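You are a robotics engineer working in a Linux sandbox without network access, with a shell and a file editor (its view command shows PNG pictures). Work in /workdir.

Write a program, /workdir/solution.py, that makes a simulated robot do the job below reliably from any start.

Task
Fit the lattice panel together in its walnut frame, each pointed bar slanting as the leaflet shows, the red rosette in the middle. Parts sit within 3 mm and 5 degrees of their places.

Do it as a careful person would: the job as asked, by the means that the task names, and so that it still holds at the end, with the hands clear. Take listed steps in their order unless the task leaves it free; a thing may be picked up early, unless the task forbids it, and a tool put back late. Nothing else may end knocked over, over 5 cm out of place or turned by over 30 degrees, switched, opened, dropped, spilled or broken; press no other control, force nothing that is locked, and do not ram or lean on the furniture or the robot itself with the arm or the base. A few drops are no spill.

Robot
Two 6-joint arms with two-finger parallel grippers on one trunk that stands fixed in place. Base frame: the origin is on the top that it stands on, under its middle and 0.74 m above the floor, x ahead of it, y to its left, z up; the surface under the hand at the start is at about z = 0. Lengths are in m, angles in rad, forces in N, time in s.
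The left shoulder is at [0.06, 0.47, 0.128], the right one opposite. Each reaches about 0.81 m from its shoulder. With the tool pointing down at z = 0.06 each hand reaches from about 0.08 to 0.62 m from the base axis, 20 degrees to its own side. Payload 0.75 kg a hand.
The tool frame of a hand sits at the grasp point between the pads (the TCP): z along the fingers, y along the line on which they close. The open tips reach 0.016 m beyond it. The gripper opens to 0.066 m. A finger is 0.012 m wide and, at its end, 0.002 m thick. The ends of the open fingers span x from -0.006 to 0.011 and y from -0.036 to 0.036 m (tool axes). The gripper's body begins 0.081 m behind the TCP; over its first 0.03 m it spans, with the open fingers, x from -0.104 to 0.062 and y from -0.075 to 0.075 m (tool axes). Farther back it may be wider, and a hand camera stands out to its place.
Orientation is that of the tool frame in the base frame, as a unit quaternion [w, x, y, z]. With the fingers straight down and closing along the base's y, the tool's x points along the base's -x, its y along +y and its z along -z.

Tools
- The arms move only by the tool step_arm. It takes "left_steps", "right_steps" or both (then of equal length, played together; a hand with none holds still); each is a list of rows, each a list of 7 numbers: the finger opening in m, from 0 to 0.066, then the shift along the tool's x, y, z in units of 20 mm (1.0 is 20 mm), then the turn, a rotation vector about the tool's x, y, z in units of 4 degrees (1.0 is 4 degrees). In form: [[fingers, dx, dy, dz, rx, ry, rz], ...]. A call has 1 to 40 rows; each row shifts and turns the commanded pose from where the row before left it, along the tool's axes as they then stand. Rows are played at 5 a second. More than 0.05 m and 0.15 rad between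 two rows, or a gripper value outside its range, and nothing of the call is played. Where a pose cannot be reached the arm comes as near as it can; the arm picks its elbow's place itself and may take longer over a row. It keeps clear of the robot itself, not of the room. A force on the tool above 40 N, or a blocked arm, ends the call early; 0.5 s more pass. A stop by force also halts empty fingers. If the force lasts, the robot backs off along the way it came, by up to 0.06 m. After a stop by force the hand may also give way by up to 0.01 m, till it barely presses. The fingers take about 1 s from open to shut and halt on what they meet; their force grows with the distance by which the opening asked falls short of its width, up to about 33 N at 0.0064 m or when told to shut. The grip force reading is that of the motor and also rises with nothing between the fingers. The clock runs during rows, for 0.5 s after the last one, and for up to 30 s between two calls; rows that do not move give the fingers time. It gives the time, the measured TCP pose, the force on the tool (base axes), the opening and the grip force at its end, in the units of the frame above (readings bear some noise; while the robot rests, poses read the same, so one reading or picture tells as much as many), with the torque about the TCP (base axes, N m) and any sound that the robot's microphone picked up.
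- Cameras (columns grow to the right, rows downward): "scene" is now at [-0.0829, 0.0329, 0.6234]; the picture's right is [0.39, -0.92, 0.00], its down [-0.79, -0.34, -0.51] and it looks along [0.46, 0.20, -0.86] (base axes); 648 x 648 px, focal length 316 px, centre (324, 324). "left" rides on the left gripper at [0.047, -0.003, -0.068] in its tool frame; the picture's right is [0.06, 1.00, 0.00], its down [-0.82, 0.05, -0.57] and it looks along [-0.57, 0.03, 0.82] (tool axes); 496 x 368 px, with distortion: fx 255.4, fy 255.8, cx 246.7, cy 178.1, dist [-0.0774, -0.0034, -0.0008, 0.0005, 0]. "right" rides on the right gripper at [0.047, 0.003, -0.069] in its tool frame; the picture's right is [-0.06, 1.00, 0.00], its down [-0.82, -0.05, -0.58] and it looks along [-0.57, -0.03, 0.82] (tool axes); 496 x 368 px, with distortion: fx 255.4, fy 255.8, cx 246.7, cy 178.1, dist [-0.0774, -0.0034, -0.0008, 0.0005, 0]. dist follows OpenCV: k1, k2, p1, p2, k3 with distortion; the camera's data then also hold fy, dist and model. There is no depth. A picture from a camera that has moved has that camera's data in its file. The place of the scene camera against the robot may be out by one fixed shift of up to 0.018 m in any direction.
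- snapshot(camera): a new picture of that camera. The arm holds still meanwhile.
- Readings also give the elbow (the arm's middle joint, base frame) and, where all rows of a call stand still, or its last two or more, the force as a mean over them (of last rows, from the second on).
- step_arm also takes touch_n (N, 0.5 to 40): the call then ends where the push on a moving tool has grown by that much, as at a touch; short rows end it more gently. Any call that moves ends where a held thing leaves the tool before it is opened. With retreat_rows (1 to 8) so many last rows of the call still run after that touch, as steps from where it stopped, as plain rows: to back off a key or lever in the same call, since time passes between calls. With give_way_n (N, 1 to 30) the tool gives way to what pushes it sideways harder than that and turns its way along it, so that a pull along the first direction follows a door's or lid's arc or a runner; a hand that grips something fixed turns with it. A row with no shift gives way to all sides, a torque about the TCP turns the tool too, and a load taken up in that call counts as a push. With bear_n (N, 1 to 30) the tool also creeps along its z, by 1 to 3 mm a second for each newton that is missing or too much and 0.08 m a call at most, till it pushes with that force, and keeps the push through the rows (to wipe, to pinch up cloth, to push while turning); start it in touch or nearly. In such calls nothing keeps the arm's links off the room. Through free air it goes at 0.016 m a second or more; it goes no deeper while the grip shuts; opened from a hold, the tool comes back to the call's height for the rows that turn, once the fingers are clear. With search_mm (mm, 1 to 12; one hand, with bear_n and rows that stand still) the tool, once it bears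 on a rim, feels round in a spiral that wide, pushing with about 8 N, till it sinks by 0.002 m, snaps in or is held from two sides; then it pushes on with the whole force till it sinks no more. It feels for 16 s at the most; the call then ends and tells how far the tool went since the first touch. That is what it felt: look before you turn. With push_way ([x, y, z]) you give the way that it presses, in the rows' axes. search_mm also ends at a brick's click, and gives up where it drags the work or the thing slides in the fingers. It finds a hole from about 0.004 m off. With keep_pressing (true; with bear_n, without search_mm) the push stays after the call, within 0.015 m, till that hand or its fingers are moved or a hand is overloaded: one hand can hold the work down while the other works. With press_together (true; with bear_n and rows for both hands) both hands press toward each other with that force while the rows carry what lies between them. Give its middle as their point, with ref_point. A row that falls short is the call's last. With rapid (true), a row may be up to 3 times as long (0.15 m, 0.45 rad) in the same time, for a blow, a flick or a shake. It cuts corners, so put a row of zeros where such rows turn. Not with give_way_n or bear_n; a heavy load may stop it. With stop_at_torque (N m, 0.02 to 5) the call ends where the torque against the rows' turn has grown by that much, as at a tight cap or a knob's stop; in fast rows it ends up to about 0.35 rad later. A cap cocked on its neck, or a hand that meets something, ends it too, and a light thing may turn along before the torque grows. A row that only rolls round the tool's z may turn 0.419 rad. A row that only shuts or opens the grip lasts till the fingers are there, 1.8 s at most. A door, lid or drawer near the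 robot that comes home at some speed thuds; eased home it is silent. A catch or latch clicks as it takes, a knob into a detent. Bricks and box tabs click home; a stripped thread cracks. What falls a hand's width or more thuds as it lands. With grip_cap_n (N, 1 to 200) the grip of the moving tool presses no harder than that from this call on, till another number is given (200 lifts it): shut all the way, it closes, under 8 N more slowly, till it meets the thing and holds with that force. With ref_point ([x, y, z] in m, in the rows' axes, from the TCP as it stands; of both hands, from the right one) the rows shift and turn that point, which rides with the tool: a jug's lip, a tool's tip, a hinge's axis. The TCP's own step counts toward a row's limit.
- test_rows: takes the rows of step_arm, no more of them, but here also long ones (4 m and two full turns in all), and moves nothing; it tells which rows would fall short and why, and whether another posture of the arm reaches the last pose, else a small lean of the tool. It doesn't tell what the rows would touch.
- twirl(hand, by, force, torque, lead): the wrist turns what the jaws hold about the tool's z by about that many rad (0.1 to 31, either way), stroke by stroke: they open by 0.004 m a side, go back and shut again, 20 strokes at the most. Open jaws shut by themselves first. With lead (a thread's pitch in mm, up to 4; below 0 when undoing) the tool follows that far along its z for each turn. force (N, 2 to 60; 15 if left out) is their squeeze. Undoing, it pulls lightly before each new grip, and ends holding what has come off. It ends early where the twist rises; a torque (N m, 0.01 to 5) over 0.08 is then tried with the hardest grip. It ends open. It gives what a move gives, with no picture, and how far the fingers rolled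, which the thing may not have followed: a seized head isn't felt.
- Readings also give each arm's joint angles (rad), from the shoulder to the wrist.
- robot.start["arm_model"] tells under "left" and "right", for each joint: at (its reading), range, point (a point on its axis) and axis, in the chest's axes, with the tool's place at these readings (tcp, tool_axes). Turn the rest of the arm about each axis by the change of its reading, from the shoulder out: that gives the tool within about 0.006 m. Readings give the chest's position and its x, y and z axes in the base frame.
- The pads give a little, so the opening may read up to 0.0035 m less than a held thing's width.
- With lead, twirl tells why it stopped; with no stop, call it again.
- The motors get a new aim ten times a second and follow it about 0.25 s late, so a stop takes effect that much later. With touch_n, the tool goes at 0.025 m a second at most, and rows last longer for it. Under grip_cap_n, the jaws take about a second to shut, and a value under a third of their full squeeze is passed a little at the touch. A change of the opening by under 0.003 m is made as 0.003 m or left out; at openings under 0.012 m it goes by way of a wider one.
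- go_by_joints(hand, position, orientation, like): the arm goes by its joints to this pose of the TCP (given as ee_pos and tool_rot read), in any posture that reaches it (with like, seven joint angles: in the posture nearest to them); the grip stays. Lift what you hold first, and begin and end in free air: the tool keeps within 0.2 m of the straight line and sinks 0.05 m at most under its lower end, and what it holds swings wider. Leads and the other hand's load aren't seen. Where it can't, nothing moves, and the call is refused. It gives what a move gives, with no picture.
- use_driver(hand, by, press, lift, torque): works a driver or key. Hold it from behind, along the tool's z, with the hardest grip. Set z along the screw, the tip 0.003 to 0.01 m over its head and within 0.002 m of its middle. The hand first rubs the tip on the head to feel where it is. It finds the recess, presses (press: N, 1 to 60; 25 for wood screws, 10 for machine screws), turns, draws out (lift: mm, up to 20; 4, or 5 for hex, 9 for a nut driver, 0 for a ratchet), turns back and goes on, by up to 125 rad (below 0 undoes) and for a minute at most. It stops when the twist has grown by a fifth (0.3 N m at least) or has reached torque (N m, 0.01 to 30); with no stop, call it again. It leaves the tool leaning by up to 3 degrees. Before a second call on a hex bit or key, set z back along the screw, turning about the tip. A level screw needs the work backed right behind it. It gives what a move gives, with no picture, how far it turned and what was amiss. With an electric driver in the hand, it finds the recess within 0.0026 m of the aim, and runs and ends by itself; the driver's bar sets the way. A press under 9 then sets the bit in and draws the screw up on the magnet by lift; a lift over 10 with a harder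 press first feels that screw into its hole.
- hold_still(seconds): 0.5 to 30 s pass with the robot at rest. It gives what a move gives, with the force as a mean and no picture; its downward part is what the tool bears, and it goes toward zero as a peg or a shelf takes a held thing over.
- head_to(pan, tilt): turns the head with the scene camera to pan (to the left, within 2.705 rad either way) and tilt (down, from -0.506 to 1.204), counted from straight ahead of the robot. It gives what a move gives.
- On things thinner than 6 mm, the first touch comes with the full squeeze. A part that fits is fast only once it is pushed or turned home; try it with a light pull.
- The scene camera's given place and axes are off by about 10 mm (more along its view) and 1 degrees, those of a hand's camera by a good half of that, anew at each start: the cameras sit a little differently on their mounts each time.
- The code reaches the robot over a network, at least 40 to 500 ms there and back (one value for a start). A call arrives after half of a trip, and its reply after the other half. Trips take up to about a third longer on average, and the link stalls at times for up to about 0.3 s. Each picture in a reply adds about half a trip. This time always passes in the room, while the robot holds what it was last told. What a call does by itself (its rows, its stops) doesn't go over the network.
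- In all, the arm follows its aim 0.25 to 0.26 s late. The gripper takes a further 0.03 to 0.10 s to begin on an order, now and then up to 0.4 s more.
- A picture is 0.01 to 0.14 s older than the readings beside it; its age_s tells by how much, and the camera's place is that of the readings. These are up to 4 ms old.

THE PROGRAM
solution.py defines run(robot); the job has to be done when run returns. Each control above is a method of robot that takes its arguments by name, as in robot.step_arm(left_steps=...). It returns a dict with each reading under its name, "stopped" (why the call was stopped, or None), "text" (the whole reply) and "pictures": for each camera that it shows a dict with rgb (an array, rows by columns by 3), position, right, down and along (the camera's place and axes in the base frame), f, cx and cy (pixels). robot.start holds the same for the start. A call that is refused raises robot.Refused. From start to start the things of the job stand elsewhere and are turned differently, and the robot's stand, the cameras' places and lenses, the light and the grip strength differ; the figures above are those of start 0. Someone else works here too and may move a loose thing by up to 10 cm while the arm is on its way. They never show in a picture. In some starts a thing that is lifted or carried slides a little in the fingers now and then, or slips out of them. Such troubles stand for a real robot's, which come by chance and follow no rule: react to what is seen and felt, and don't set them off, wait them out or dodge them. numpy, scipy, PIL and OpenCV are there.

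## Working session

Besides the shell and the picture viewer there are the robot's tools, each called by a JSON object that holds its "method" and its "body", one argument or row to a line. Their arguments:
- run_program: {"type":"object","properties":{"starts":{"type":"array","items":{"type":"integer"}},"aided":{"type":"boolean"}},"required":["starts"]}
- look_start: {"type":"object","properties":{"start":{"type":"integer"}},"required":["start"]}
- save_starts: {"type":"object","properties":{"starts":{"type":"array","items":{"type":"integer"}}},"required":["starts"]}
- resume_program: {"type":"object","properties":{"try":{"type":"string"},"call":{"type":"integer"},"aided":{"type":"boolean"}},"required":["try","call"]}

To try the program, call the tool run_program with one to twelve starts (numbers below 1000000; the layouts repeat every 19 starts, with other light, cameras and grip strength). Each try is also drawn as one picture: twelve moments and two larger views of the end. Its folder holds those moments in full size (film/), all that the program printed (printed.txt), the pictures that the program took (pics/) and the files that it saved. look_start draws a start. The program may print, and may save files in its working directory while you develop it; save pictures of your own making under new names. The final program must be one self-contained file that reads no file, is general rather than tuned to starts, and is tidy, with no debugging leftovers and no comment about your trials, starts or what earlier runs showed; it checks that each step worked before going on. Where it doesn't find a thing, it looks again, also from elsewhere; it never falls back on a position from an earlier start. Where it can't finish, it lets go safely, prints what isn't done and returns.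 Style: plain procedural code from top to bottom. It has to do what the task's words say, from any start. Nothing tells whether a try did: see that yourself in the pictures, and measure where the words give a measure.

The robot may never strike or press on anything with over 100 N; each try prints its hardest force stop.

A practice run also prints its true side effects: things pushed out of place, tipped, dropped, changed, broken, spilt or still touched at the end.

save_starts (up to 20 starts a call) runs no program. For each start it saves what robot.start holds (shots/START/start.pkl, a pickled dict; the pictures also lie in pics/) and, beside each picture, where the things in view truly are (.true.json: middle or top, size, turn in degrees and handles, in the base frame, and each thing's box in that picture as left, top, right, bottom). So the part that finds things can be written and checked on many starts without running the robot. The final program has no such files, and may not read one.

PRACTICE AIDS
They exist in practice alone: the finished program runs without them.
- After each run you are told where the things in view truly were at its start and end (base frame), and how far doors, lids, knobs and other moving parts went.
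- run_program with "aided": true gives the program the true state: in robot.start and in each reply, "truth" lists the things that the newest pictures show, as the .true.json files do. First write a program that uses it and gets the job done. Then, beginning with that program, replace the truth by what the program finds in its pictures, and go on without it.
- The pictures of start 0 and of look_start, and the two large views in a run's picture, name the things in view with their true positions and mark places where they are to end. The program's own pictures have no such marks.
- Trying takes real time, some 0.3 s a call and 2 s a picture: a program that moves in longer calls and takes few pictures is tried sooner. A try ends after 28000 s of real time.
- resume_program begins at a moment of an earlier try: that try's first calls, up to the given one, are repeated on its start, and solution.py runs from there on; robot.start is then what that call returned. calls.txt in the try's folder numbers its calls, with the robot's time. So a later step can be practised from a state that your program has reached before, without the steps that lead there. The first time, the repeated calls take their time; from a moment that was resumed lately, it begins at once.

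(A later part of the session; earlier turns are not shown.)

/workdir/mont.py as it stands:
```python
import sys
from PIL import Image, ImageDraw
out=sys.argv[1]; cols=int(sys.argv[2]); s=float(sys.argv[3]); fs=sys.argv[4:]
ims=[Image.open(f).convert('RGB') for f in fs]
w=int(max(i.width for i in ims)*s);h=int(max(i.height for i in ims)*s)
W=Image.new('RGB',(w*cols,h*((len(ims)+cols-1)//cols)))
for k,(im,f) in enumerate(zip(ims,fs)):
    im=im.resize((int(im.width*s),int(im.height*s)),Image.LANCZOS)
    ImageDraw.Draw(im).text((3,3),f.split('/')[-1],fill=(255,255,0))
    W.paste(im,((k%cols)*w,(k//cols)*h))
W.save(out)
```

```bash
cd /workdir; grep -v '^$' runs/013_start0/printed.txt | cut -c1-200 | head -210
```

```text
  11 adjust [1, 0] worst 0.6 0.1
  14 adjust [2, 0] worst 0.9 0.4
  16 adjust [3, 0] worst 1.1 0.5
  20 adjust [4, 0] worst 1.2 0.5
  23 adjust [5, 0] worst 1.1 0.7
  25 adjust [6, 0] worst 1.1 0.7
  30 adjust [7, 0] worst 1.1 0.8
  37 adjust [7, 1] worst 1.1 0.8
  39 adjust [7, 2] worst 1.1 0.7
  40 adjust [7, 3] worst 1.1 0.9
  43 adjust [7, 4] worst 1.3 1.2
  45 adjust [7, 5] worst 1.3 1.2
  46 adjust [7, 6] worst 1.3 1.4
  49 adjust [7, 7] worst 1.3 1.4
  58 shifts [array([ 0.4,  0.1, -0.5, -0. , -0.1, -0. ]), array([ 0.1,  0.1, -0.1, -0. , -0. ,  0. ]), array([ 0.1, -0. , -0.1,  0. , -0. ,  0. ])]
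  58 slants 6 [[4.099999904632568, 5.199999809265137, -3.700000047683716], [-4.300000190734863, -0.4000000059604645, -5.199999809265137], [-3.0, 4.699999809265137, 2.700000047683716]] ['strip', 'strip
  58 move lower [374.5 375.5] -> [32.  0.] left pitch 0 cost 0.5 direct 0.5
  67 locate strip [-3.2 -0.9 -0.4  0.   0.  -0.4] support 0.98 met 186
  67 notch 0.10 0.95 [180]
  67 move lower [320.5 426.5] -> [32.  0.] left pitch 0 cost 0.0 direct 0.0
  69 locate strip [ 0.1  0.  -0.2  0.   0.  -1.5] support 0.99 met 187
  69 notch -0.00 0.89 [180]
  69 move lower [554.5 453.5] -> [32.  0.] left pitch 0 cost 0.0 direct 0.0
  72 locate strip [ 3.4 -0.8 -0.3  0.   0.   1. ] support 0.85 met 150
  72 notch -0.20 0.06 [0]
  72 move lower [227.5 636.5] -> [32.  0.] left pitch -12 cost 0.8 direct 0.8
  76 locate strip [-3.5 -1.8 -0.2  0.   0.   1.1] support 0.94 met 206
  76 notch 1.08 0.03 [0]
  78 locate lower [0.1 0.  0.2 0.  0.  0. ] support 0.99 met 157
  80 at grasp [ 0.2  1.7  0.4  0.1 -0.3 -0.1] [1.1, 1.6, 2.1]
  81 width 6.7
  82 held [-1.  -0.2  0.5 -0.3  0.7  0.1] support 0.85 met 106 width 6.7
  87    feet [ 4.4 -4.  40.7] [ 4.5 -4.2 47.5] slid [-0.   0.3  0.8  0.1  0.  -0.2] frame [ 0.2 -0.2 -0.2  0.  -0.1 -0. ] sup 0.93 0.98 F [-3.3, 2.5, 0.9] n 7 true [ 5.3 -3.7 43.7] tilt 2
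  87   hover
  88    feet [-2.7 -5.  24.5] [-2.3 -5.2 37. ] slid [-0.   0.   0.1 -0.1  0.  -0. ] frame [-0.4 -0.1  0.2  0.  -0.  -0. ] sup 0.90 0.99 F [2.1, -0.3, 1.9] n 8 true [-1.2 -5.5 30.7] tilt 3
  90    feet [-2.  -0.6 22.5] [-1.7 -0.5 34. ] slid [-0.   0.  -0.1 -0.1 -0.  -0. ] frame [ 0.1 -0.1 -0.1 -0.  -0.   0. ] sup 0.91 0.98 F [5.8, -3.3, -2.0] n 9 true [-1.2 -0.4 28.7] tilt 3
  90   lead
  96    feet [-2.4 -0.1 11.7] [-1.6  1.4 28.4] slid [ 0.2  0.1 -0.1  0.  -0.  -0.1] frame [ 0.1  0.2 -0.  -0.1  0.1  0. ] sup 0.87 0.98 F [5.4, -5.0, -2.5] n 10 true [-1.   0.6 20.7] tilt 5
  96   home
  98    feet [ 0.3  0.2 12.7] [ 0.6  2.4 21.9] slid [-0.2  0.   0.1  0.  -0.  -0. ] frame [-0.1  0.1  0.1 -0.  -0.   0.1] sup 0.88 1.00 F [-5.2, 2.5, 0.1] n 11 true [ 1.1  1.2 17.7] tilt 2
  98   trail
 104    feet [ 0.4 -0.4 12.8] [ 0.4  0.4 14.2] slid [-0.  -0.2  0.4  0.2  0.3  0.2] frame [-0.   0.7 -0.8  0.2 -0.2  0.1] sup 0.88 1.00 F [-3.7, 2.8, 0.0] n 12 true [ 1.   0.2 12.7] tilt 0
 104   RETRY
 106    feet [ 0.9  0.1 36.8] [ 1.   2.9 36.7] slid [-0.  -0.1  0.  -0.2  0.1  0. ] frame [-0.8  1.   0.5 -0.1  0.1  0. ] sup 0.88 0.99 F [-0.3, 0.1, -3.8] n 13 true [ 1.3  2.2 36.7] tilt 1
 106   hover
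 107    feet [-2.8 -0.8 24.5] [-2.5  0.9 35.8] slid [ 0.   0.1  0.   0.2 -0.  -0. ] frame [-0.   0.2  0.1 -0.   0.1 -0. ] sup 0.90 0.99 F [6.4, -5.3, -1.0] n 14 true [-2.2 -0.2 30.7] tilt 3
 108    feet [-1.6  0.4 22.3] [-1.2  0.8 34.1] slid [-0.   0.1  0.1  0.1  0.1 -0. ] frame [ 0.1 -0.  -0.1  0.  -0.1  0. ] sup 0.89 0.99 F [5.4, -5.0, -1.2] n 15 true [-0.   0.4 27.7] tilt 3
 108   lead
 115    feet [-1.6 -0.6 12.7] [-0.9 -0.6 29. ] slid [ 0.   0.1 -0.1 -0.2 -0.1 -0.1] frame [ 0.   0.   0.  -0.1  0.1 -0. ] sup 0.87 0.98 F [4.4, -5.1, -0.4] n 16 true [-0.2 -0.6 20.7] tilt 4
 115   home
 117    feet [ 0.4  0.6 13.9] [ 0.6  1.  22.8] slid [-0.   0.1 -0.   0.1 -0.1 -0. ] frame [-0.1  1.5  0.1  0.  -0.1  0.3] sup 0.87 0.98 F [-4.5, 3.3, 0.3] n 17 true [ 0.4  0.2 18.7] tilt 2
 117   trail
 122    feet [ 2.7  0.5 15.1] [ 2.7  0.7 14.7] slid [-0.   0.   0.1  0.1  0.1 -0. ] frame [-0.3  0.4 -0.4  0.  -0.1  0.1] sup 0.88 1.00 F [-4.6, 5.0, 1.5] n 18 true [ 2.6  0.8 14.7] tilt 1
 122   RETRY
 124    feet [ 5.4  2.9 40.3] [ 5.4  2.6 38.3] slid [-0.  -0.2  0.  -0.4  0.2  0.1] frame [ 0.2 -0.2  0.3  0.   0.  -0. ] sup 0.93 0.99 F [-1.0, 0.5, -4.5] n 19 true [ 4.9  2.3 39.7] tilt 1
 124   hover
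 126    feet [-0.6 -0.  24.8] [-0.4  0.2 35.1] slid [ 0.   0.   0.1 -0.1 -0.1 -0. ] frame [-0.3 -0.   0.2  0.  -0.1  0. ] sup 0.89 0.98 F [0.9, -1.5, 1.9] n 20 true [-0.6  0.4 29.7] tilt 3
 127    feet [-1.4  0.6 22.7] [-1.1  0.1 34.1] slid [-0.   0.  -0.1 -0.   0.  -0. ] frame [-0.1  0.   0.1  0.   0.  -0. ] sup 0.91 0.98 F [-0.2, -1.5, 1.6] n 21 true [-0.6  0.4 28.7] tilt 3
 127   lead
 133    feet [-2.9 -0.  11.7] [-2.1 -0.3 28.8] slid [ 0.   0.2  0.1  0.2  0.  -0.1] frame [ 0.3  0.1 -0.1 -0.1  0.   0. ] sup 0.87 0.98 F [5.8, -3.9, -1.4] n 22 true [-1.8 -0.3 19.7] tilt 5
 133   home
 135    feet [ 0.3  0.1 11.9] [ 0.6  0.1 22.5] slid [ 0.   0.  -0.3  0.1 -0.3 -0. ] frame [-0.2  0.4 -0.   0.   0.1  0.1] sup 0.88 0.99 F [-3.4, 1.6, 0.1] n 23 true [ 1.4  0.  17.7] tilt 3
 135   trail
 141    feet [ 0.3 -0.1 11.1] [ 0.3  0.3 13.3] slid [-0.1 -0.1  0.5  0.1  0.5  0.1] frame [-0.   0.7 -0.6  0.2 -0.3  0.3] sup 0.88 1.00 F [-3.6, 2.4, 0.3] n 24 true [ 0.4  0.2 11.7] tilt 0
 141   down
 143    feet [ 0.2 -0.4  2.8] [0.2 0.2 5.1] slid [-0.   0.   0.   0.1  0.2 -0. ] frame [-0.3  0.2 -0.2  0.2  0.2  0. ] sup 0.83 1.00 F [0.9, -0.8, 2.2] n 25 true [0.4 0.2 2.7] tilt 1
 145   after ['0.98', '0.93']
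 153 survey [338.3 204.3] ['strip', 'strip', 'strip', 'bar', 'bar', 'bar', 'bar', 'bar', 'bar', 'bar', 'bar', 'rosette']
 153 move lower [374.5 375.5] -> [-32.   0.] left pitch 0 cost 0.5 direct 0.5
 161 locate strip [-3.3 -0.7 -0.2  0.   0.  -0.4] support 0.98 met 184
 161 notch 0.60 0.93 [180]
 161 move lower [320.5 426.5] -> [-32.   0.] left pitch 0 cost 0.0 direct 0.0
 163 locate strip [ 0.  -0.1 -0.2  0.   0.  -1.5] support 0.98 met 185
 163 notch 0.00 0.94 [180]
 163 move lower [551.5 453.5] -> [-32.   0.] left pitch 0 cost 0.0 direct 0.0
 166 locate strip [-0.1 -2.2 -0.3  0.   0.   1. ] support 0.92 met 163
 166 notch 0.91 0.01 [0]
 168 locate lower [-0.2 -0.1  0.2  0.   0.   0. ] support 0.99 met 139
 171 at grasp [-1.1 -0.4  0.9  0.   0.1 -0.2] [1.0, 0.3, 2.1]
 172 width 6.7
 173 held [-0.2  0.4  1.3  0.1  0.7 -0.3] support 0.85 met 117 width 6.7
 179    feet [ 0.4  0.4 42.9] [ 0.6 -1.3 51.8] slid [ 0.1  0.   0.1  0.  -0.4 -0. ] frame [-0.1  0.3 -0.2 -0.  -0.2 -0.4] sup 0.78 0.98 F [-0.8, 1.5, 1.4] n 32 true [ 0.8  0.5 47.7] tilt 3
 179   hover
 181    feet [-2.5 -2.5 24.8] [-2.1 -3.7 37.8] slid [-0.  -0.   0.4 -0.   0.3 -0. ] frame [-0.2 -0.  -0.1 -0.  -0.  -0. ] sup 0.76 0.96 F [-0.1, -1.6, 1.8] n 33 true [-1.8 -2.  31.7] tilt 4
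 182    feet [-0.8  0.1 21.7] [-0.5  0.8 33.2] slid [ 0.   0.1  0.2  0.3  0.  -0. ] frame [ 0.   0.1 -0.1  0.1  0.   0. ] sup 0.80 0.95 F [0.6, 0.6, 2.0] n 34 true [-0.2  0.8 26.7] tilt 3
 182   lead
 188    feet [-1.5 -0.3 11.2] [-0.8  0.2 28. ] slid [-0.   0.  -0.   0.2  0.  -0. ] frame [ 0.6 -0.3  0.2 -0.1 -0.  -0.1] sup 0.77 0.93 F [4.2, -4.5, -1.5] n 35 true [-0.4 -0.2 19.7] tilt 5
 188   home
 190    feet [ 0.  -0.  11.1] [ 0.4  0.7 22.5] slid [-0.1 -0.   0.2 -0.1  0.2 -0. ] frame [-0.7  1.5  0.1  0.  -0.  -0. ] sup 0.75 0.94 F [-2.8, 2.4, 0.0] n 36 true [ 0.8  0.5 16.7] tilt 3
 190   trail
 196    feet [-0.7 -0.3  9.1] [-0.5 -0.3 17.4] slid [-0.5 -0.1  3.8 -0.3  2.8  0. ] frame [-1.2  2.2 -0.1 -0.  -0.  -0.1] sup 0.76 0.93 F [-2.1, 3.0, 1.4] n 37 true [0.8 0.5 8.7] tilt 1
 196   RETRY
 198    feet [-0.2  1.6 35.5] [-0.2  2.5 33.1] slid [ 0.8 -0.1 -3.7  0.  -2.9  0.1] frame [-0.5  1.9 -0.1  0.1  0.2  0.1] sup 0.85 0.98 F [-1.2, 0.4, -4.1] n 38 true [ 0.2  2.7 33.7] tilt 1
 198   hover
 199    feet [-1.6 -0.2 25.3] [-1.3  0.2 35.5] slid [-0.   0.  -0.2  0.1 -0.1 -0. ] frame [-0.1 -0.1 -0.  -0.  -0.1  0. ] sup 0.82 0.96 F [4.4, -4.3, -2.0] n 39 true [-1.2  1.  30.7] tilt 3
 200    feet [-2.  -0.7 23.6] [-1.7 -0.2 35.3] slid [ 0.   0.  -0.  -0.1 -0.1 -0. ] frame [-0.1  0.1 -0.  -0.  -0.  -0. ] sup 0.81 0.96 F [3.3, -3.2, -0.8] n 40 true [-1.4 -0.  29.7] tilt 3
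 200   lead
 207    feet [-0.7 -0.1 10.7] [ 0.2  0.3 28.5] slid [-0.1  0.1  0.1  0.1  0.1 -0.1] frame [-0.1 -0.   0.3 -0.  -0.   0.1] sup 0.78 0.92 F [4.7, -2.8, -3.5] n 41 true [ 0.8  0.5 19.7] tilt 5
 207   home
 209    feet [ 0.9 -0.  10.9] [ 1. -0. 15.] slid [ 0.6 -0.  -2.7  0.4 -2.2  0.1] frame [-1.3  3.  -0.4  0.  -0.   0.1] sup 0.73 0.94 F [-2.7, 2.5, -1.0] n 42 true [ 0.6 -0.4 15.7] tilt 3
 209   trail
 215    feet [-0.7 -0.2  6.6] [-0.2  1.3 20.3] slid [-0.8  0.2  5.  -0.4  3.9 -0.2] frame [-1.4  2.7  0.2 -0.   0.   0.1] sup 0.67 0.94 F [-1.9, 2.9, -0.3] n 43 true [ 1.   1.5 10.7] tilt 2
 215   RETRY
 218    feet [ 1.   0.9 30.1] [ 1.2  2.3 38.2] slid [ 0.3 -0.1 -1.6 -0.2 -1.3  0.1] frame [-1.2  2.1  0.1 -0.   0.   0.2] sup 0.81 0.96 F [-0.3, 0.1, -5.0] n 44 true [ 1.2  2.5 33.7] tilt 2
 218   hover
 219    feet [-1.1  0.7 22.9] [-0.8  0.3 33.8] slid [ 0.1  0.  -0.4  0.1 -0.3  0. ] frame [ 0.3 -0.1 -0.1  0.1  0.1 -0. ] sup 0.79 0.98 F [0.3, -0.3, 2.2] n 45 true [-1.2  1.  27.7] tilt 3
 219   lead
 225    feet [-1.5 -0.  13. ] [-1.3  0.1 22.3] slid [ 0.7 -0.1 -3.3  0.6 -2.5  0.1] frame [-0.1  0.1  0.3 -0.1 -0.1  0.1] sup 0.74 0.94 F [4.2, -4.7, -2.1] n 46 true [-2.4  0.2 20.7] tilt 5
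 225   home
 227    feet [ 0.4 -0.1 14.1] [ 1.  0. 30.] slid [-0.4  0.2  2.5  0.   1.8 -0.1] frame [-0.3 -0.2 -0.5  0.  -0.   0. ] sup 0.80 0.95 F [4.4, -4.8, -0.9] n 47 true [ 0.8  0.5 22.7] tilt 5
 227   trail
 233    feet [ 0.4  0.2 11.7] [ 0.4  0.4 13.4] slid [-0.1 -0.1  0.8 -0.3  0.5  0. ] frame [-0.9  2.5  0.3  0.   0.1  0.1] sup 0.76 0.96 F [-2.5, 3.9, -0.6] n 48 true [ 0.2 -0.2 12.7] tilt 1
 233   down
 235    feet [ 1.8 -0.2  5.1] [ 2.  -0.2 -3. ] slid [ 1.  -0.1 -2.7  0.1 -2.8  0.1] frame [-0.4  0.3 -0.  -0.1 -0.1  0.1] sup 0.64 0.88 F [2.4, -1.2, 3.4] n 49 true [ 0.2 -0.2  3.7] tilt 1
 238   after ['0.98', '0.97', '0.99']
 238 move upper [371.2 374.8] -> [ 0. 32.] left pitch 0 cost 0.0 direct 0.0
 242 locate upper [ 0.2 -0.1  0.2  0.   0.   0. ] support 0.99 met 131
 244 locate upper [-0.2  0.  -0.1  0.   0.  -0. ] support 0.99 met 139
 246 at grasp [ 0.5 -0.4 -0.7 -0.1  0.   0.1] [0.5, -0.1, 3.4]
 247 width 6.7
 248 held [-0.6  0.3 -0.6  0.4  0.4 -0.2] support 0.87 met 121 width 6.7
 256    feet [ 0.3 -2.4 41. ] [ 0.3 -3.6 40.7] slid [ 0.1 -0.3 -3.7 -0.3 -3.5  0.2] frame [-0.1  0.4 -0.1  0.  -0.  -0.1] sup 0.71 0.92 F [1.5, -0.1, 2.6] n 54 true [ 1.4 -3.6 45.7] tilt 177
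 256   hover
 257    feet [-2.4  2.3 20.9] [-2.1  2.6 32.3] slid [ 0.7 -0.  -1.2  0.2 -0.3  0. ] frame [-0.   0.2 -0.1  0.   0.1  0. ] sup 0.72 0.88 F [-6.5, 2.5, -1.1] n 55 true [-1.3  2.2 31.7] tilt 173
 259    feet [-2.6  1.4 21.2] [-1.7  2.  39.7] slid [-0.6  0.1  2.3 -0.   1.8 -0.1] frame [-0.2 -0.2  0.2 -0.1 -0.1 -0. ] sup 0.67 0.89 F [-5.5, 3.6, -0.6] n 56 true [-0.4  2.  33.7] tilt 173
 260    feet [-0.1 -1.7 23.6] [ 0.8 -1.8 42.4] slid [ 0.2  0.3  4.2  0.1  2.2 -0.2] frame [ 0.1  0.  -0.3  0.  -0.  -0. ] sup 0.68 0.88 F [6.2, -2.6, -1.9] n 57 true [ 1.9 -1.6 31.7] tilt 175
 260   lead
 267    feet [-3.5  0.3 10.5] [-3.   0.4 24. ] slid [-0.  -0.1 -2.8 -0.1 -1.3  0. ] frame [-0.   0.4  0.2 -0.   0.   0.2] sup 0.58 0.85 F [-5.7, 2.4, -0.1] n 58 true [-1.8  0.2 18.7] tilt 175
 267   home
 269    feet [ 0.5  0.2 11.4] [ 0.6  1.3 18.4] slid [ 0.6 -0.1 -1.2 -0.4 -1.3  0.1] frame [ 0.2  0.3  0.  -0.   0.   0. ] sup 0.58 0.84 F [-6.2, 3.2, -1.5] n 59 true [ 1.6  1.5 17.7] tilt 176
 269   trail
 275    feet [ 1.5 -0.4 10.6] [1.5 1.2 7.3] slid [ 0.3 -0.1 -1.5  0.  -1.1  0.1] frame [-0.1  0.2 -0.1 -0.  -0.   0.1] sup 0.50 0.85 F [6.0, -3.4, -1.5] n 60 true [ 0.6  1.7 13.7] tilt 178
 275   down
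 280   after ['0.94', '0.59', '0.31', '0.67']
 280 move upper [320.5 426.4] -> [  0. -32.] left pitch 0 cost 0.0 direct 0.0
 286 locate upper [-0.3  0.2  0.3  0.   0.   0. ] support 0.97 met 129
 288 locate upper [ 0.3 -0.1 -0.1  0.   0.  -0. ] support 0.99 met 139
 290 at grasp [ 0.3  0.4  0.2 -0.1  0.1  0.3] [1.7, 0.6, 1.9]
 291 width 6.7
 292 held [-1.   0.   0.7  0.4  0.8  0. ] support 0.92 met 119 width 6.7
 299    feet [ 2.   1.9 35.5] [ 2.2  1.4 44.9] slid [ 0.1  0.1  0.3  0.1 -0.6 -0.1] frame [ 0.1 -0.6 -0.1  0.2  0.1 -0. ] sup 0.91 0.86 F [1.4, 0.3, 2.4] n 66 true [ 2.2  1.7 39.7] tilt 177
 299   hover
 301    feet [-0.7  0.4 22.4] [-0.6  0.  25.9] slid [ 0.  -0.2 -3.1 -0.5 -2.7  0.1] frame [-0.1  0.2  0.1  0.  -0.  -0. ] sup 0.75 0.84 F [1.0, -0.7, 1.9] n 67 true [-0.2  0.2 27.7] tilt 176
 301   lead
 307    feet [-2.5  1.   9.9] [-1.7  1.1 27. ] slid [ 1.1 -0.  -0.3 -0.4 -0.2 -0. ] frame [-0.  -0.3 -0.2 -0.   0.1 -0.1] sup 0.64 0.80 F [-6.4, 2.7, 0.0] n 68 true [-1.9  1.6 21.7] tilt 172
 307   home
 309    feet [0.7 0.8 6.6] [ 1.   1.  17.1] slid [-0.1 -0.1 -1.9 -0.1 -0.6  0. ] frame [ 0.  -0.1 -0.3 -0.1  0.   0. ] sup 0.46 0.81 F [1.2, -0.4, 1.5] n 69 true [ 0.8 -0.  16.7] tilt 173
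 309   trail
 315   RETRY
 318    feet [-1.   0.3 20.1] [-0.4  3.1 35.8] slid [-0.7  0.3  6.3  0.3  3.9 -0.1] frame [-1.   2.   0.3  0.1 -0.1  0.5] sup 0.79 0.84 F [-0.7, 0.5, -4.9] n 71 true [ 1.   1.  26.7] tilt 175
 318   hover
 319    feet [-1.2  0.8 17.2] [ 0.2  0.9 40.3] slid [ 0.4  0.1  3.5  0.1  3.3 -0.1] frame [-0.2  0.2 -0.   0.1 -0.   0. ] sup 0.72 0.82 F [7.3, -4.7, -1.8] n 72 true [ 0.8 -0.  24.7] tilt 177
 321    feet [-1.9  0.4 25. ] [-1.9  1.6 25.1] slid [-0.2  0.  -3.7  0.3 -3.5  0. ] frame [ 0.3  0.1  0.1 -0.   0.   0. ] sup 0.89 0.84 F [7.9, -4.2, -0.9] n 73 true [-1.1  0.4 24.7] tilt 180
 322    feet [-2.5  2.7 25.1] [-2.5  1.2 26.7] slid [-0.1 -0.2 -4.1 -0.1 -3.1  0.1] frame [-0.  -0.2  0.2 -0.   0.  -0. ] sup 0.73 0.85 F [-5.6, 4.7, -0.1] n 74 true [-1.9  1.6 29.7] tilt 177
 322   lead
 329    feet [-1.4  0.4 11.8] [-0.7 -0.1 28.3] slid [ 1.2 -0.1 -0.8 -0.3 -0.4  0. ] frame [ 0.1 -0.  -0.1 -0.   0.  -0.1] sup 0.62 0.80 F [-7.9, 4.0, -0.7] n 75 true [-0.2  0.2 24.7] tilt 172
 329   home
 331    feet [ 0.1  0.6 10.8] [ 1.4  0.5 33. ] slid [-0.7  0.4  4.3  0.4  3.2 -0.2] frame [ 0.5 -0.8 -0.2  0.1  0.  -0.2] sup 0.81 0.81 F [6.6, -3.7, -0.6] n 76 true [ 1.8 -0.2 21.7] tilt 173
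 331   trail
 338    feet [1.2 0.4 8. ] [ 1.2  1.  11. ] slid [ 0.6  0.3  0.7 -0.   0.9 -0.3] frame [ 0.6 -1.1 -0.  -0.2  0.  -0.2] sup 0.55 0.82 F [4.1, -2.8, -1.8] n 77 true [ 0.8 -0.   8.7] tilt 180
 338   down
 340    feet [0.8 0.3 5.5] [0.8 0.3 7. ] slid [-0.4  0.   1.3  0.   0.3  0. ] frame [-0.  -0.1 -0.1  0.   0.  -0. ] sup 0.56 0.84 F [1.1, 0.6, 5.7] n 78 true [ 0.8 -0.   5.7] tilt 179
 343   after ['0.94', '0.89', '0.69', '0.97', '0.66']
 343 move rosette [302.5 513.5] -> [0. 0.] left pitch 0 cost 0.0 direct 0.0
 346 locate rosette [-2.1 -0.9 -1.4  0.   0.   0. ] support 0.82 met 75
 347 locate rosette [-0.3 -0.5 -0.6  0.   0.   0. ] support 0.85 met 92
 349 at grasp [-0.1  0.9 -0.1  0.2  0.2 -0.1] [1.1, -0.6, 2.7]
 350 width 53.2
 352 held [ 0.3  0.1  0.3 -0.9 -0.9 -0. ] support 0.73 met 88 width 53.2
 356    feet [ 2.3  0.6 35.2] [ 2.7  0.5 40.8] slid [ 0.  -0.   0.2  0.1 -0.3 -0.1] frame [ 0.4  0.   0.  -0.  -0.1  0.1] sup 0.59 0.88 F [-5.0, 4.1, -1.7] n 83 true [ 5.8  0.1 39.7] tilt 9
 356   hover
 357    feet [-0.7 -3.5 24.9] [-0.2 -3.7 31.2] slid [ 0.2 -0.2  0.3 -0.1 -0.5 -0. ] frame [-0.2  0.3 -0.  -0.  -0.  -0. ] sup 0.62 0.90 F [1.4, -1.1, 2.3] n 84 true [ 3.  -2.9 29.7] tilt 11
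 358    feet [-0.2  0.7 21.3] [ 0.3  0.6 27.6] slid [ 0.2  0.1  0.2  0.2 -0.4 -0.1] frame [-0.1 -0.3 -0.1  0.   0.   0. ] sup 0.57 0.91 F [6.1, -5.0, -2.1] n 85 true [ 3.1  0.7 25.7] tilt 11
 360    feet [-2.3 -0.5 22.4] [-1.7 -0.4 29.4] slid [-0.3  0.  -0.5  0.1  0.6 -0.1] frame [ 0.3  0.3 -0.1  0.  -0.  -0. ] sup 0.55 0.88 F [5.2, -4.4, -2.0] n 86 true [ 1.4 -0.3 27.7] tilt 12
 360   lead
 362    feet [-1.   0.3 12.3] [-0.4  0.3 19.3] slid [-0.3  0.1 -0.4  0.3  0.6  0. ] frame [ 0.  0. -0.  0.  0. -0.] sup 0.54 0.91 F [1.1, 0.3, 2.2] n 87 true [ 3.6 -0.1 17.7] tilt 11
 362   home
 366    feet [-1.3  0.4 11.5] [-0.1  0.5 21.2] slid [-0.  -0.1  0.   0.3  0.  -0.1] frame [-0.1  0.3  0.2  0.   0.   0. ] sup 0.54 0.91 F [3.1, -4.4, 1.4] n 88 true [ 4.5  0.4 17.7] tilt 15
 366   trail
 374    feet [-0.5  0.8  9.2] [-0.5  1.   9.2] slid [ 0.2  0.1  0.1 -0.6  0.2 -0.1] frame [-0.6  2.2 -0.  -0.  -0.   0.1] sup 0.53 0.95 F [-4.6, 3.8, -0.3] n 89 true [ 0.8  0.5 11.7] tilt 1
 374   down
 376    feet [-0.5  0.9  5.6] [-0.5  1.2  5.5] slid [-0.  -0.  -0.   0.1 -0.  -0.1] frame [-0.2 -0.1 -0.   0.   0.  -0.1] sup 0.49 0.95 F [1.7, -1.6, 3.2] n 90 true [0.3 1.4 7.7] tilt 1
 379   after ['0.98', '0.66', '0.83', '0.81', '0.81', '0.37']
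 379 move bar [146. 192.] -> [64. 64.] left pitch 0 cost 0.0 direct 0.0
 381 locate bar [ 0.2  0.2 -0.2  0.   0.   2. ] support 0.97 met 73
 382 locate bar [0.2 0.2 0.  0.  0.  0.1] support 0.98 met 92
 384 at grasp [-1.  -1.1  0.7 -0.   0.  -0.2] [-0.2, -1.8, 3.0]
 386 width 6.7
 387 held [-1.9 -0.   1.2 -0.2 -0.7 -0.3] support 0.77 met 79 width 6.7
 392    feet [-4.8  0.2 45.5] [-4.5  0.2 52.6] slid [ 0.   0.  -0.6 -0.1 -2.2 -0. ] frame [ 0.6  0.1 -0.5  0.1 -0.5  0.2] sup 0.77 0.86 F [-0.1, -0.2, 3.3] n 95 true [-4.   0.7 49.7] tilt 8
 392   hover
 394    feet [-2.5 -0.3 23.2] [-1.6 -0.1 34.5] slid [-0.5  0.1  0.5  0.2  1.9 -0.1] frame [ 0.1  0.  -0.2 -0.2 -0.3  0.1] sup 0.70 0.80 F [2.0, -0.2, 2.2] n 96 true [ 0.1 -0.2 28.7] tilt 10
 394   lead
 396    feet [-0.7  0.  12. ] [-0.1 -0.2 21.8] slid [ 0.1 -0.   0.2 -0.1 -0.2  0. ] frame [-0.   0.6 -0.1 -0.   0.4 -0.4] sup 0.67 0.70 F [1.9, -0.3, 3.7] n 97 true [ 0.6 -1.1 16.7] tilt 9
 396   home
 398    feet [-0.5  0.5 11.5] [ 0.2  0.4 21.8] slid [-0.1  0.  -0.   0.2  0.  -0. ] frame [-0.1  0.  -0.1 -0.1 -0.2  0. ] sup 0.67 0.71 F [6.9, -3.8, -1.5] n 98 true [ 1.5 -0.5 16.7] tilt 9
 398   trail
 404   RETRY
 406    feet [ 1.3 -0.1 28.8] [ 1.3  1.7 27.6] slid [ 0.6  0.   0.5  0.1 -0.1  0.1] frame [-1.7  1.2  0.   0.4 -0.   1. ] sup 0.71 0.87 F [-0.7, 0.9, -4.0] n 100 true [ 2.6  1.4 27.7] tilt 1
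 406   hover
 408    feet [-2.8 -0.  21.1] [-2.2  0.3 30.9] slid [-0.3 -0.  -0.6 -0.   0.6 -0.1] frame [ 0.2  0.1  0.4 -0.2  0.1 -0. ] sup 0.76 0.88 F [5.9, -1.6, -1.8] n 101 true [ 0.4  1.2 25.7] tilt 8
 409    feet [-0.6  1.2 21.2] [-0.   1.4 31.2] slid [ 0.1 -0.  -0.2 -0.1  0.6 -0. ] frame [ 0.1  0.1  0.1 -0.1  0.1 -0.1] sup 0.75 0.88 F [-0.4, -2.5, -3.6] n 102 true [ 2.1  2.2 26.7] tilt 8
 410    feet [ 0.6  0.4 20.7] [ 1.5  0.  32.7] slid [ 1.3 -0.  -0.1 -0.   2.2  0. ] frame [-0.2  0.2  0.1  0.   0.  -0.1] sup 0.74 0.85 F [-5.6, 2.2, -0.5] n 103 true [ 3.2  0.5 26.7] tilt 7
 410   lead
 412    feet [-3.1 -1.4 14.3] [-2.9 -1.6 20.9] slid [-0.9  0.   0.5 -0.  -2.3 -0. ] frame [ 0.2  0.1  0.  -0.   0.1 -0. ] sup 0.73 0.79 F [-0.2, 0.5, 2.0] n 104 true [-1.6 -1.3 17.7] tilt 5
 412   home
 414    feet [-1.8 -0.4 15.8] [-1.3  0.2 24.1] slid [-0.   0.  -0.1 -0.   0.2 -0. ] frame [ 0.  -0.1 -0.1 -0.  -0.1  0.1] sup 0.72 0.80 F [6.6, -3.0, -1.4] n 105 true [ 0.1 -0.2 19.7] tilt 6
 414   trail
 420    feet [ 0.6 -1.1 16. ] [ 0.6 -1.2 14.4] slid [-0.3 -0.1  0.4 -0.1 -1.2  0.2] frame [ 0.3 -0.1 -0.4  0.1  0.1 -0. ] sup 0.59 0.78 F [-5.5, 3.8, 0.5] n 106 true [ 1.5 -0.5 14.7] tilt 0
 420   RETRY
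```

View /workdir/runs/013_start0/film.png

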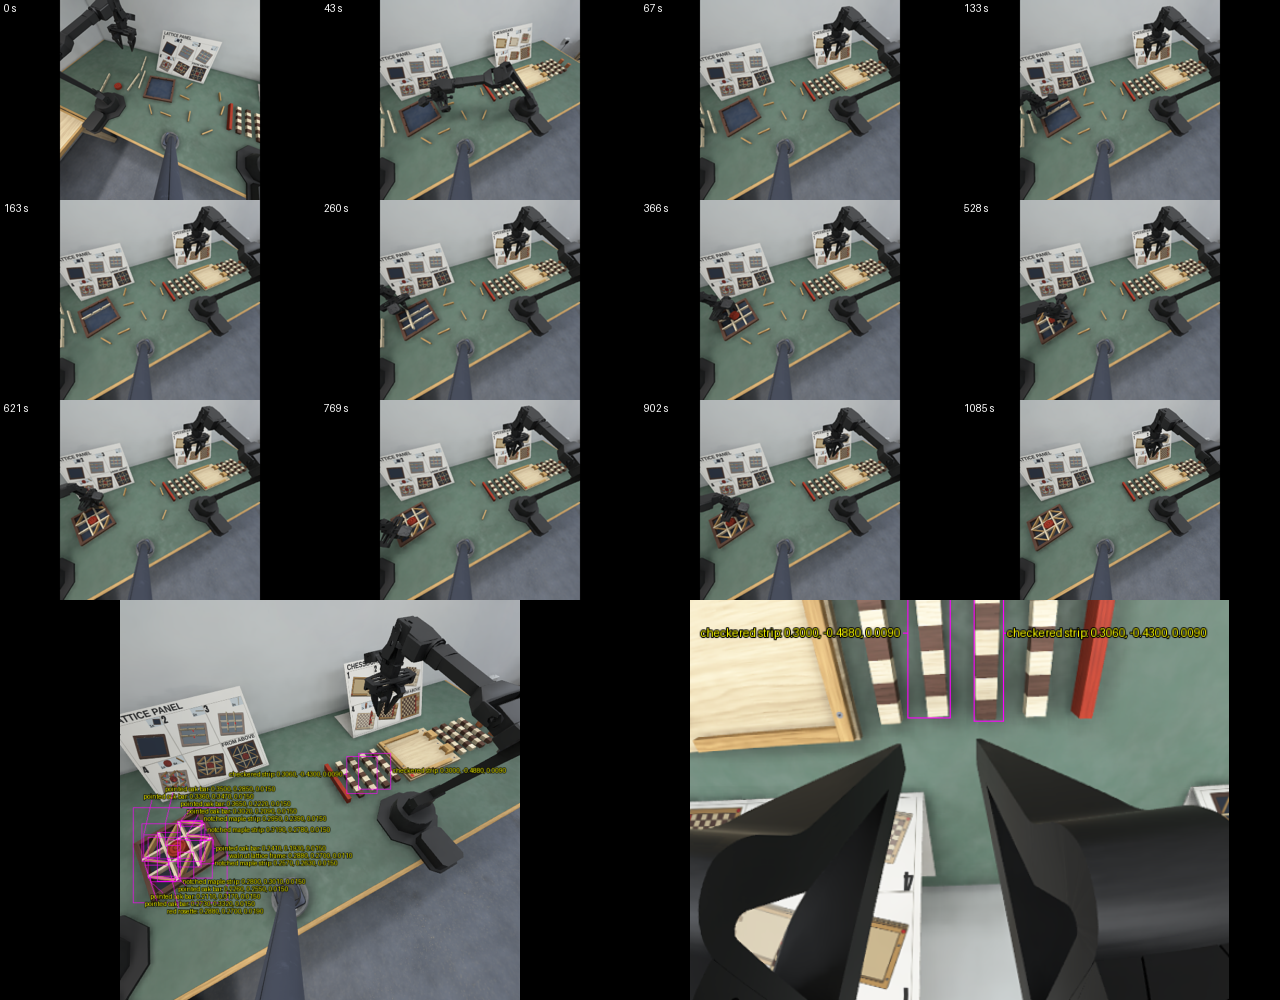

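```bash
cd /workdir; ls runs/013_start0 | head -80 | tr '\n' ' '; python3 mont.py v/a.png 2 0.7 runs/013_start0/d036_* runs/013_start0/d037_* runs/013_start0/d060_* runs/013_start0/d069_*
```

```text
calls.txt d001_locate.jpg d002_locate.jpg d003_locate.jpg d004_locate.jpg d005_locate.jpg d006_held.jpg d007_watch.jpg d008_watch.jpg d009_watch.jpg d010_watch.jpg d011_watch.jpg d012_watch.jpg d013_watch.jpg d014_watch.jpg d015_watch.jpg d016_watch.jpg d017_watch.jpg d018_watch.jpg d019_watch.jpg d020_watch.jpg d021_watch.jpg d022_watch.jpg d023_watch.jpg d024_watch.jpg d025_watch.jpg d026_watch.jpg d027_locate.jpg d028_locate.jpg d029_locate.jpg d030_locate.jpg d031_held.jpg d032_watch.jpg d033_watch.jpg d034_watch.jpg d035_watch.jpg d036_watch.jpg d037_watch.jpg d038_watch.jpg d039_watch.jpg d040_watch.jpg d041_watch.jpg d042_watch.jpg d043_watch.jpg d044_watch.jpg d045_watch.jpg d046_watch.jpg d047_watch.jpg d048_watch.jpg d049_watch.jpg d050_watch.jpg d051_locate.jpg d052_locate.jpg d053_held.jpg d054_watch.jpg d055_watch.jpg d056_watch.jpg d057_watch.jpg d058_watch.jpg d059_watch.jpg d060_watch.jpg d061_lost.jpg d062_watch.jpg d063_locate.jpg d064_locate.jpg d065_held.jpg d066_watch.jpg d067_watch.jpg d068_watch.jpg d069_watch.jpg d070_lost.jpg d071_watch.jpg d072_watch.jpg d073_watch.jpg d074_watch.jpg d075_watch.jpg d076_watch.jpg d077_watch.jpg d078_watch.jpg d079_watch.jpg 
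```

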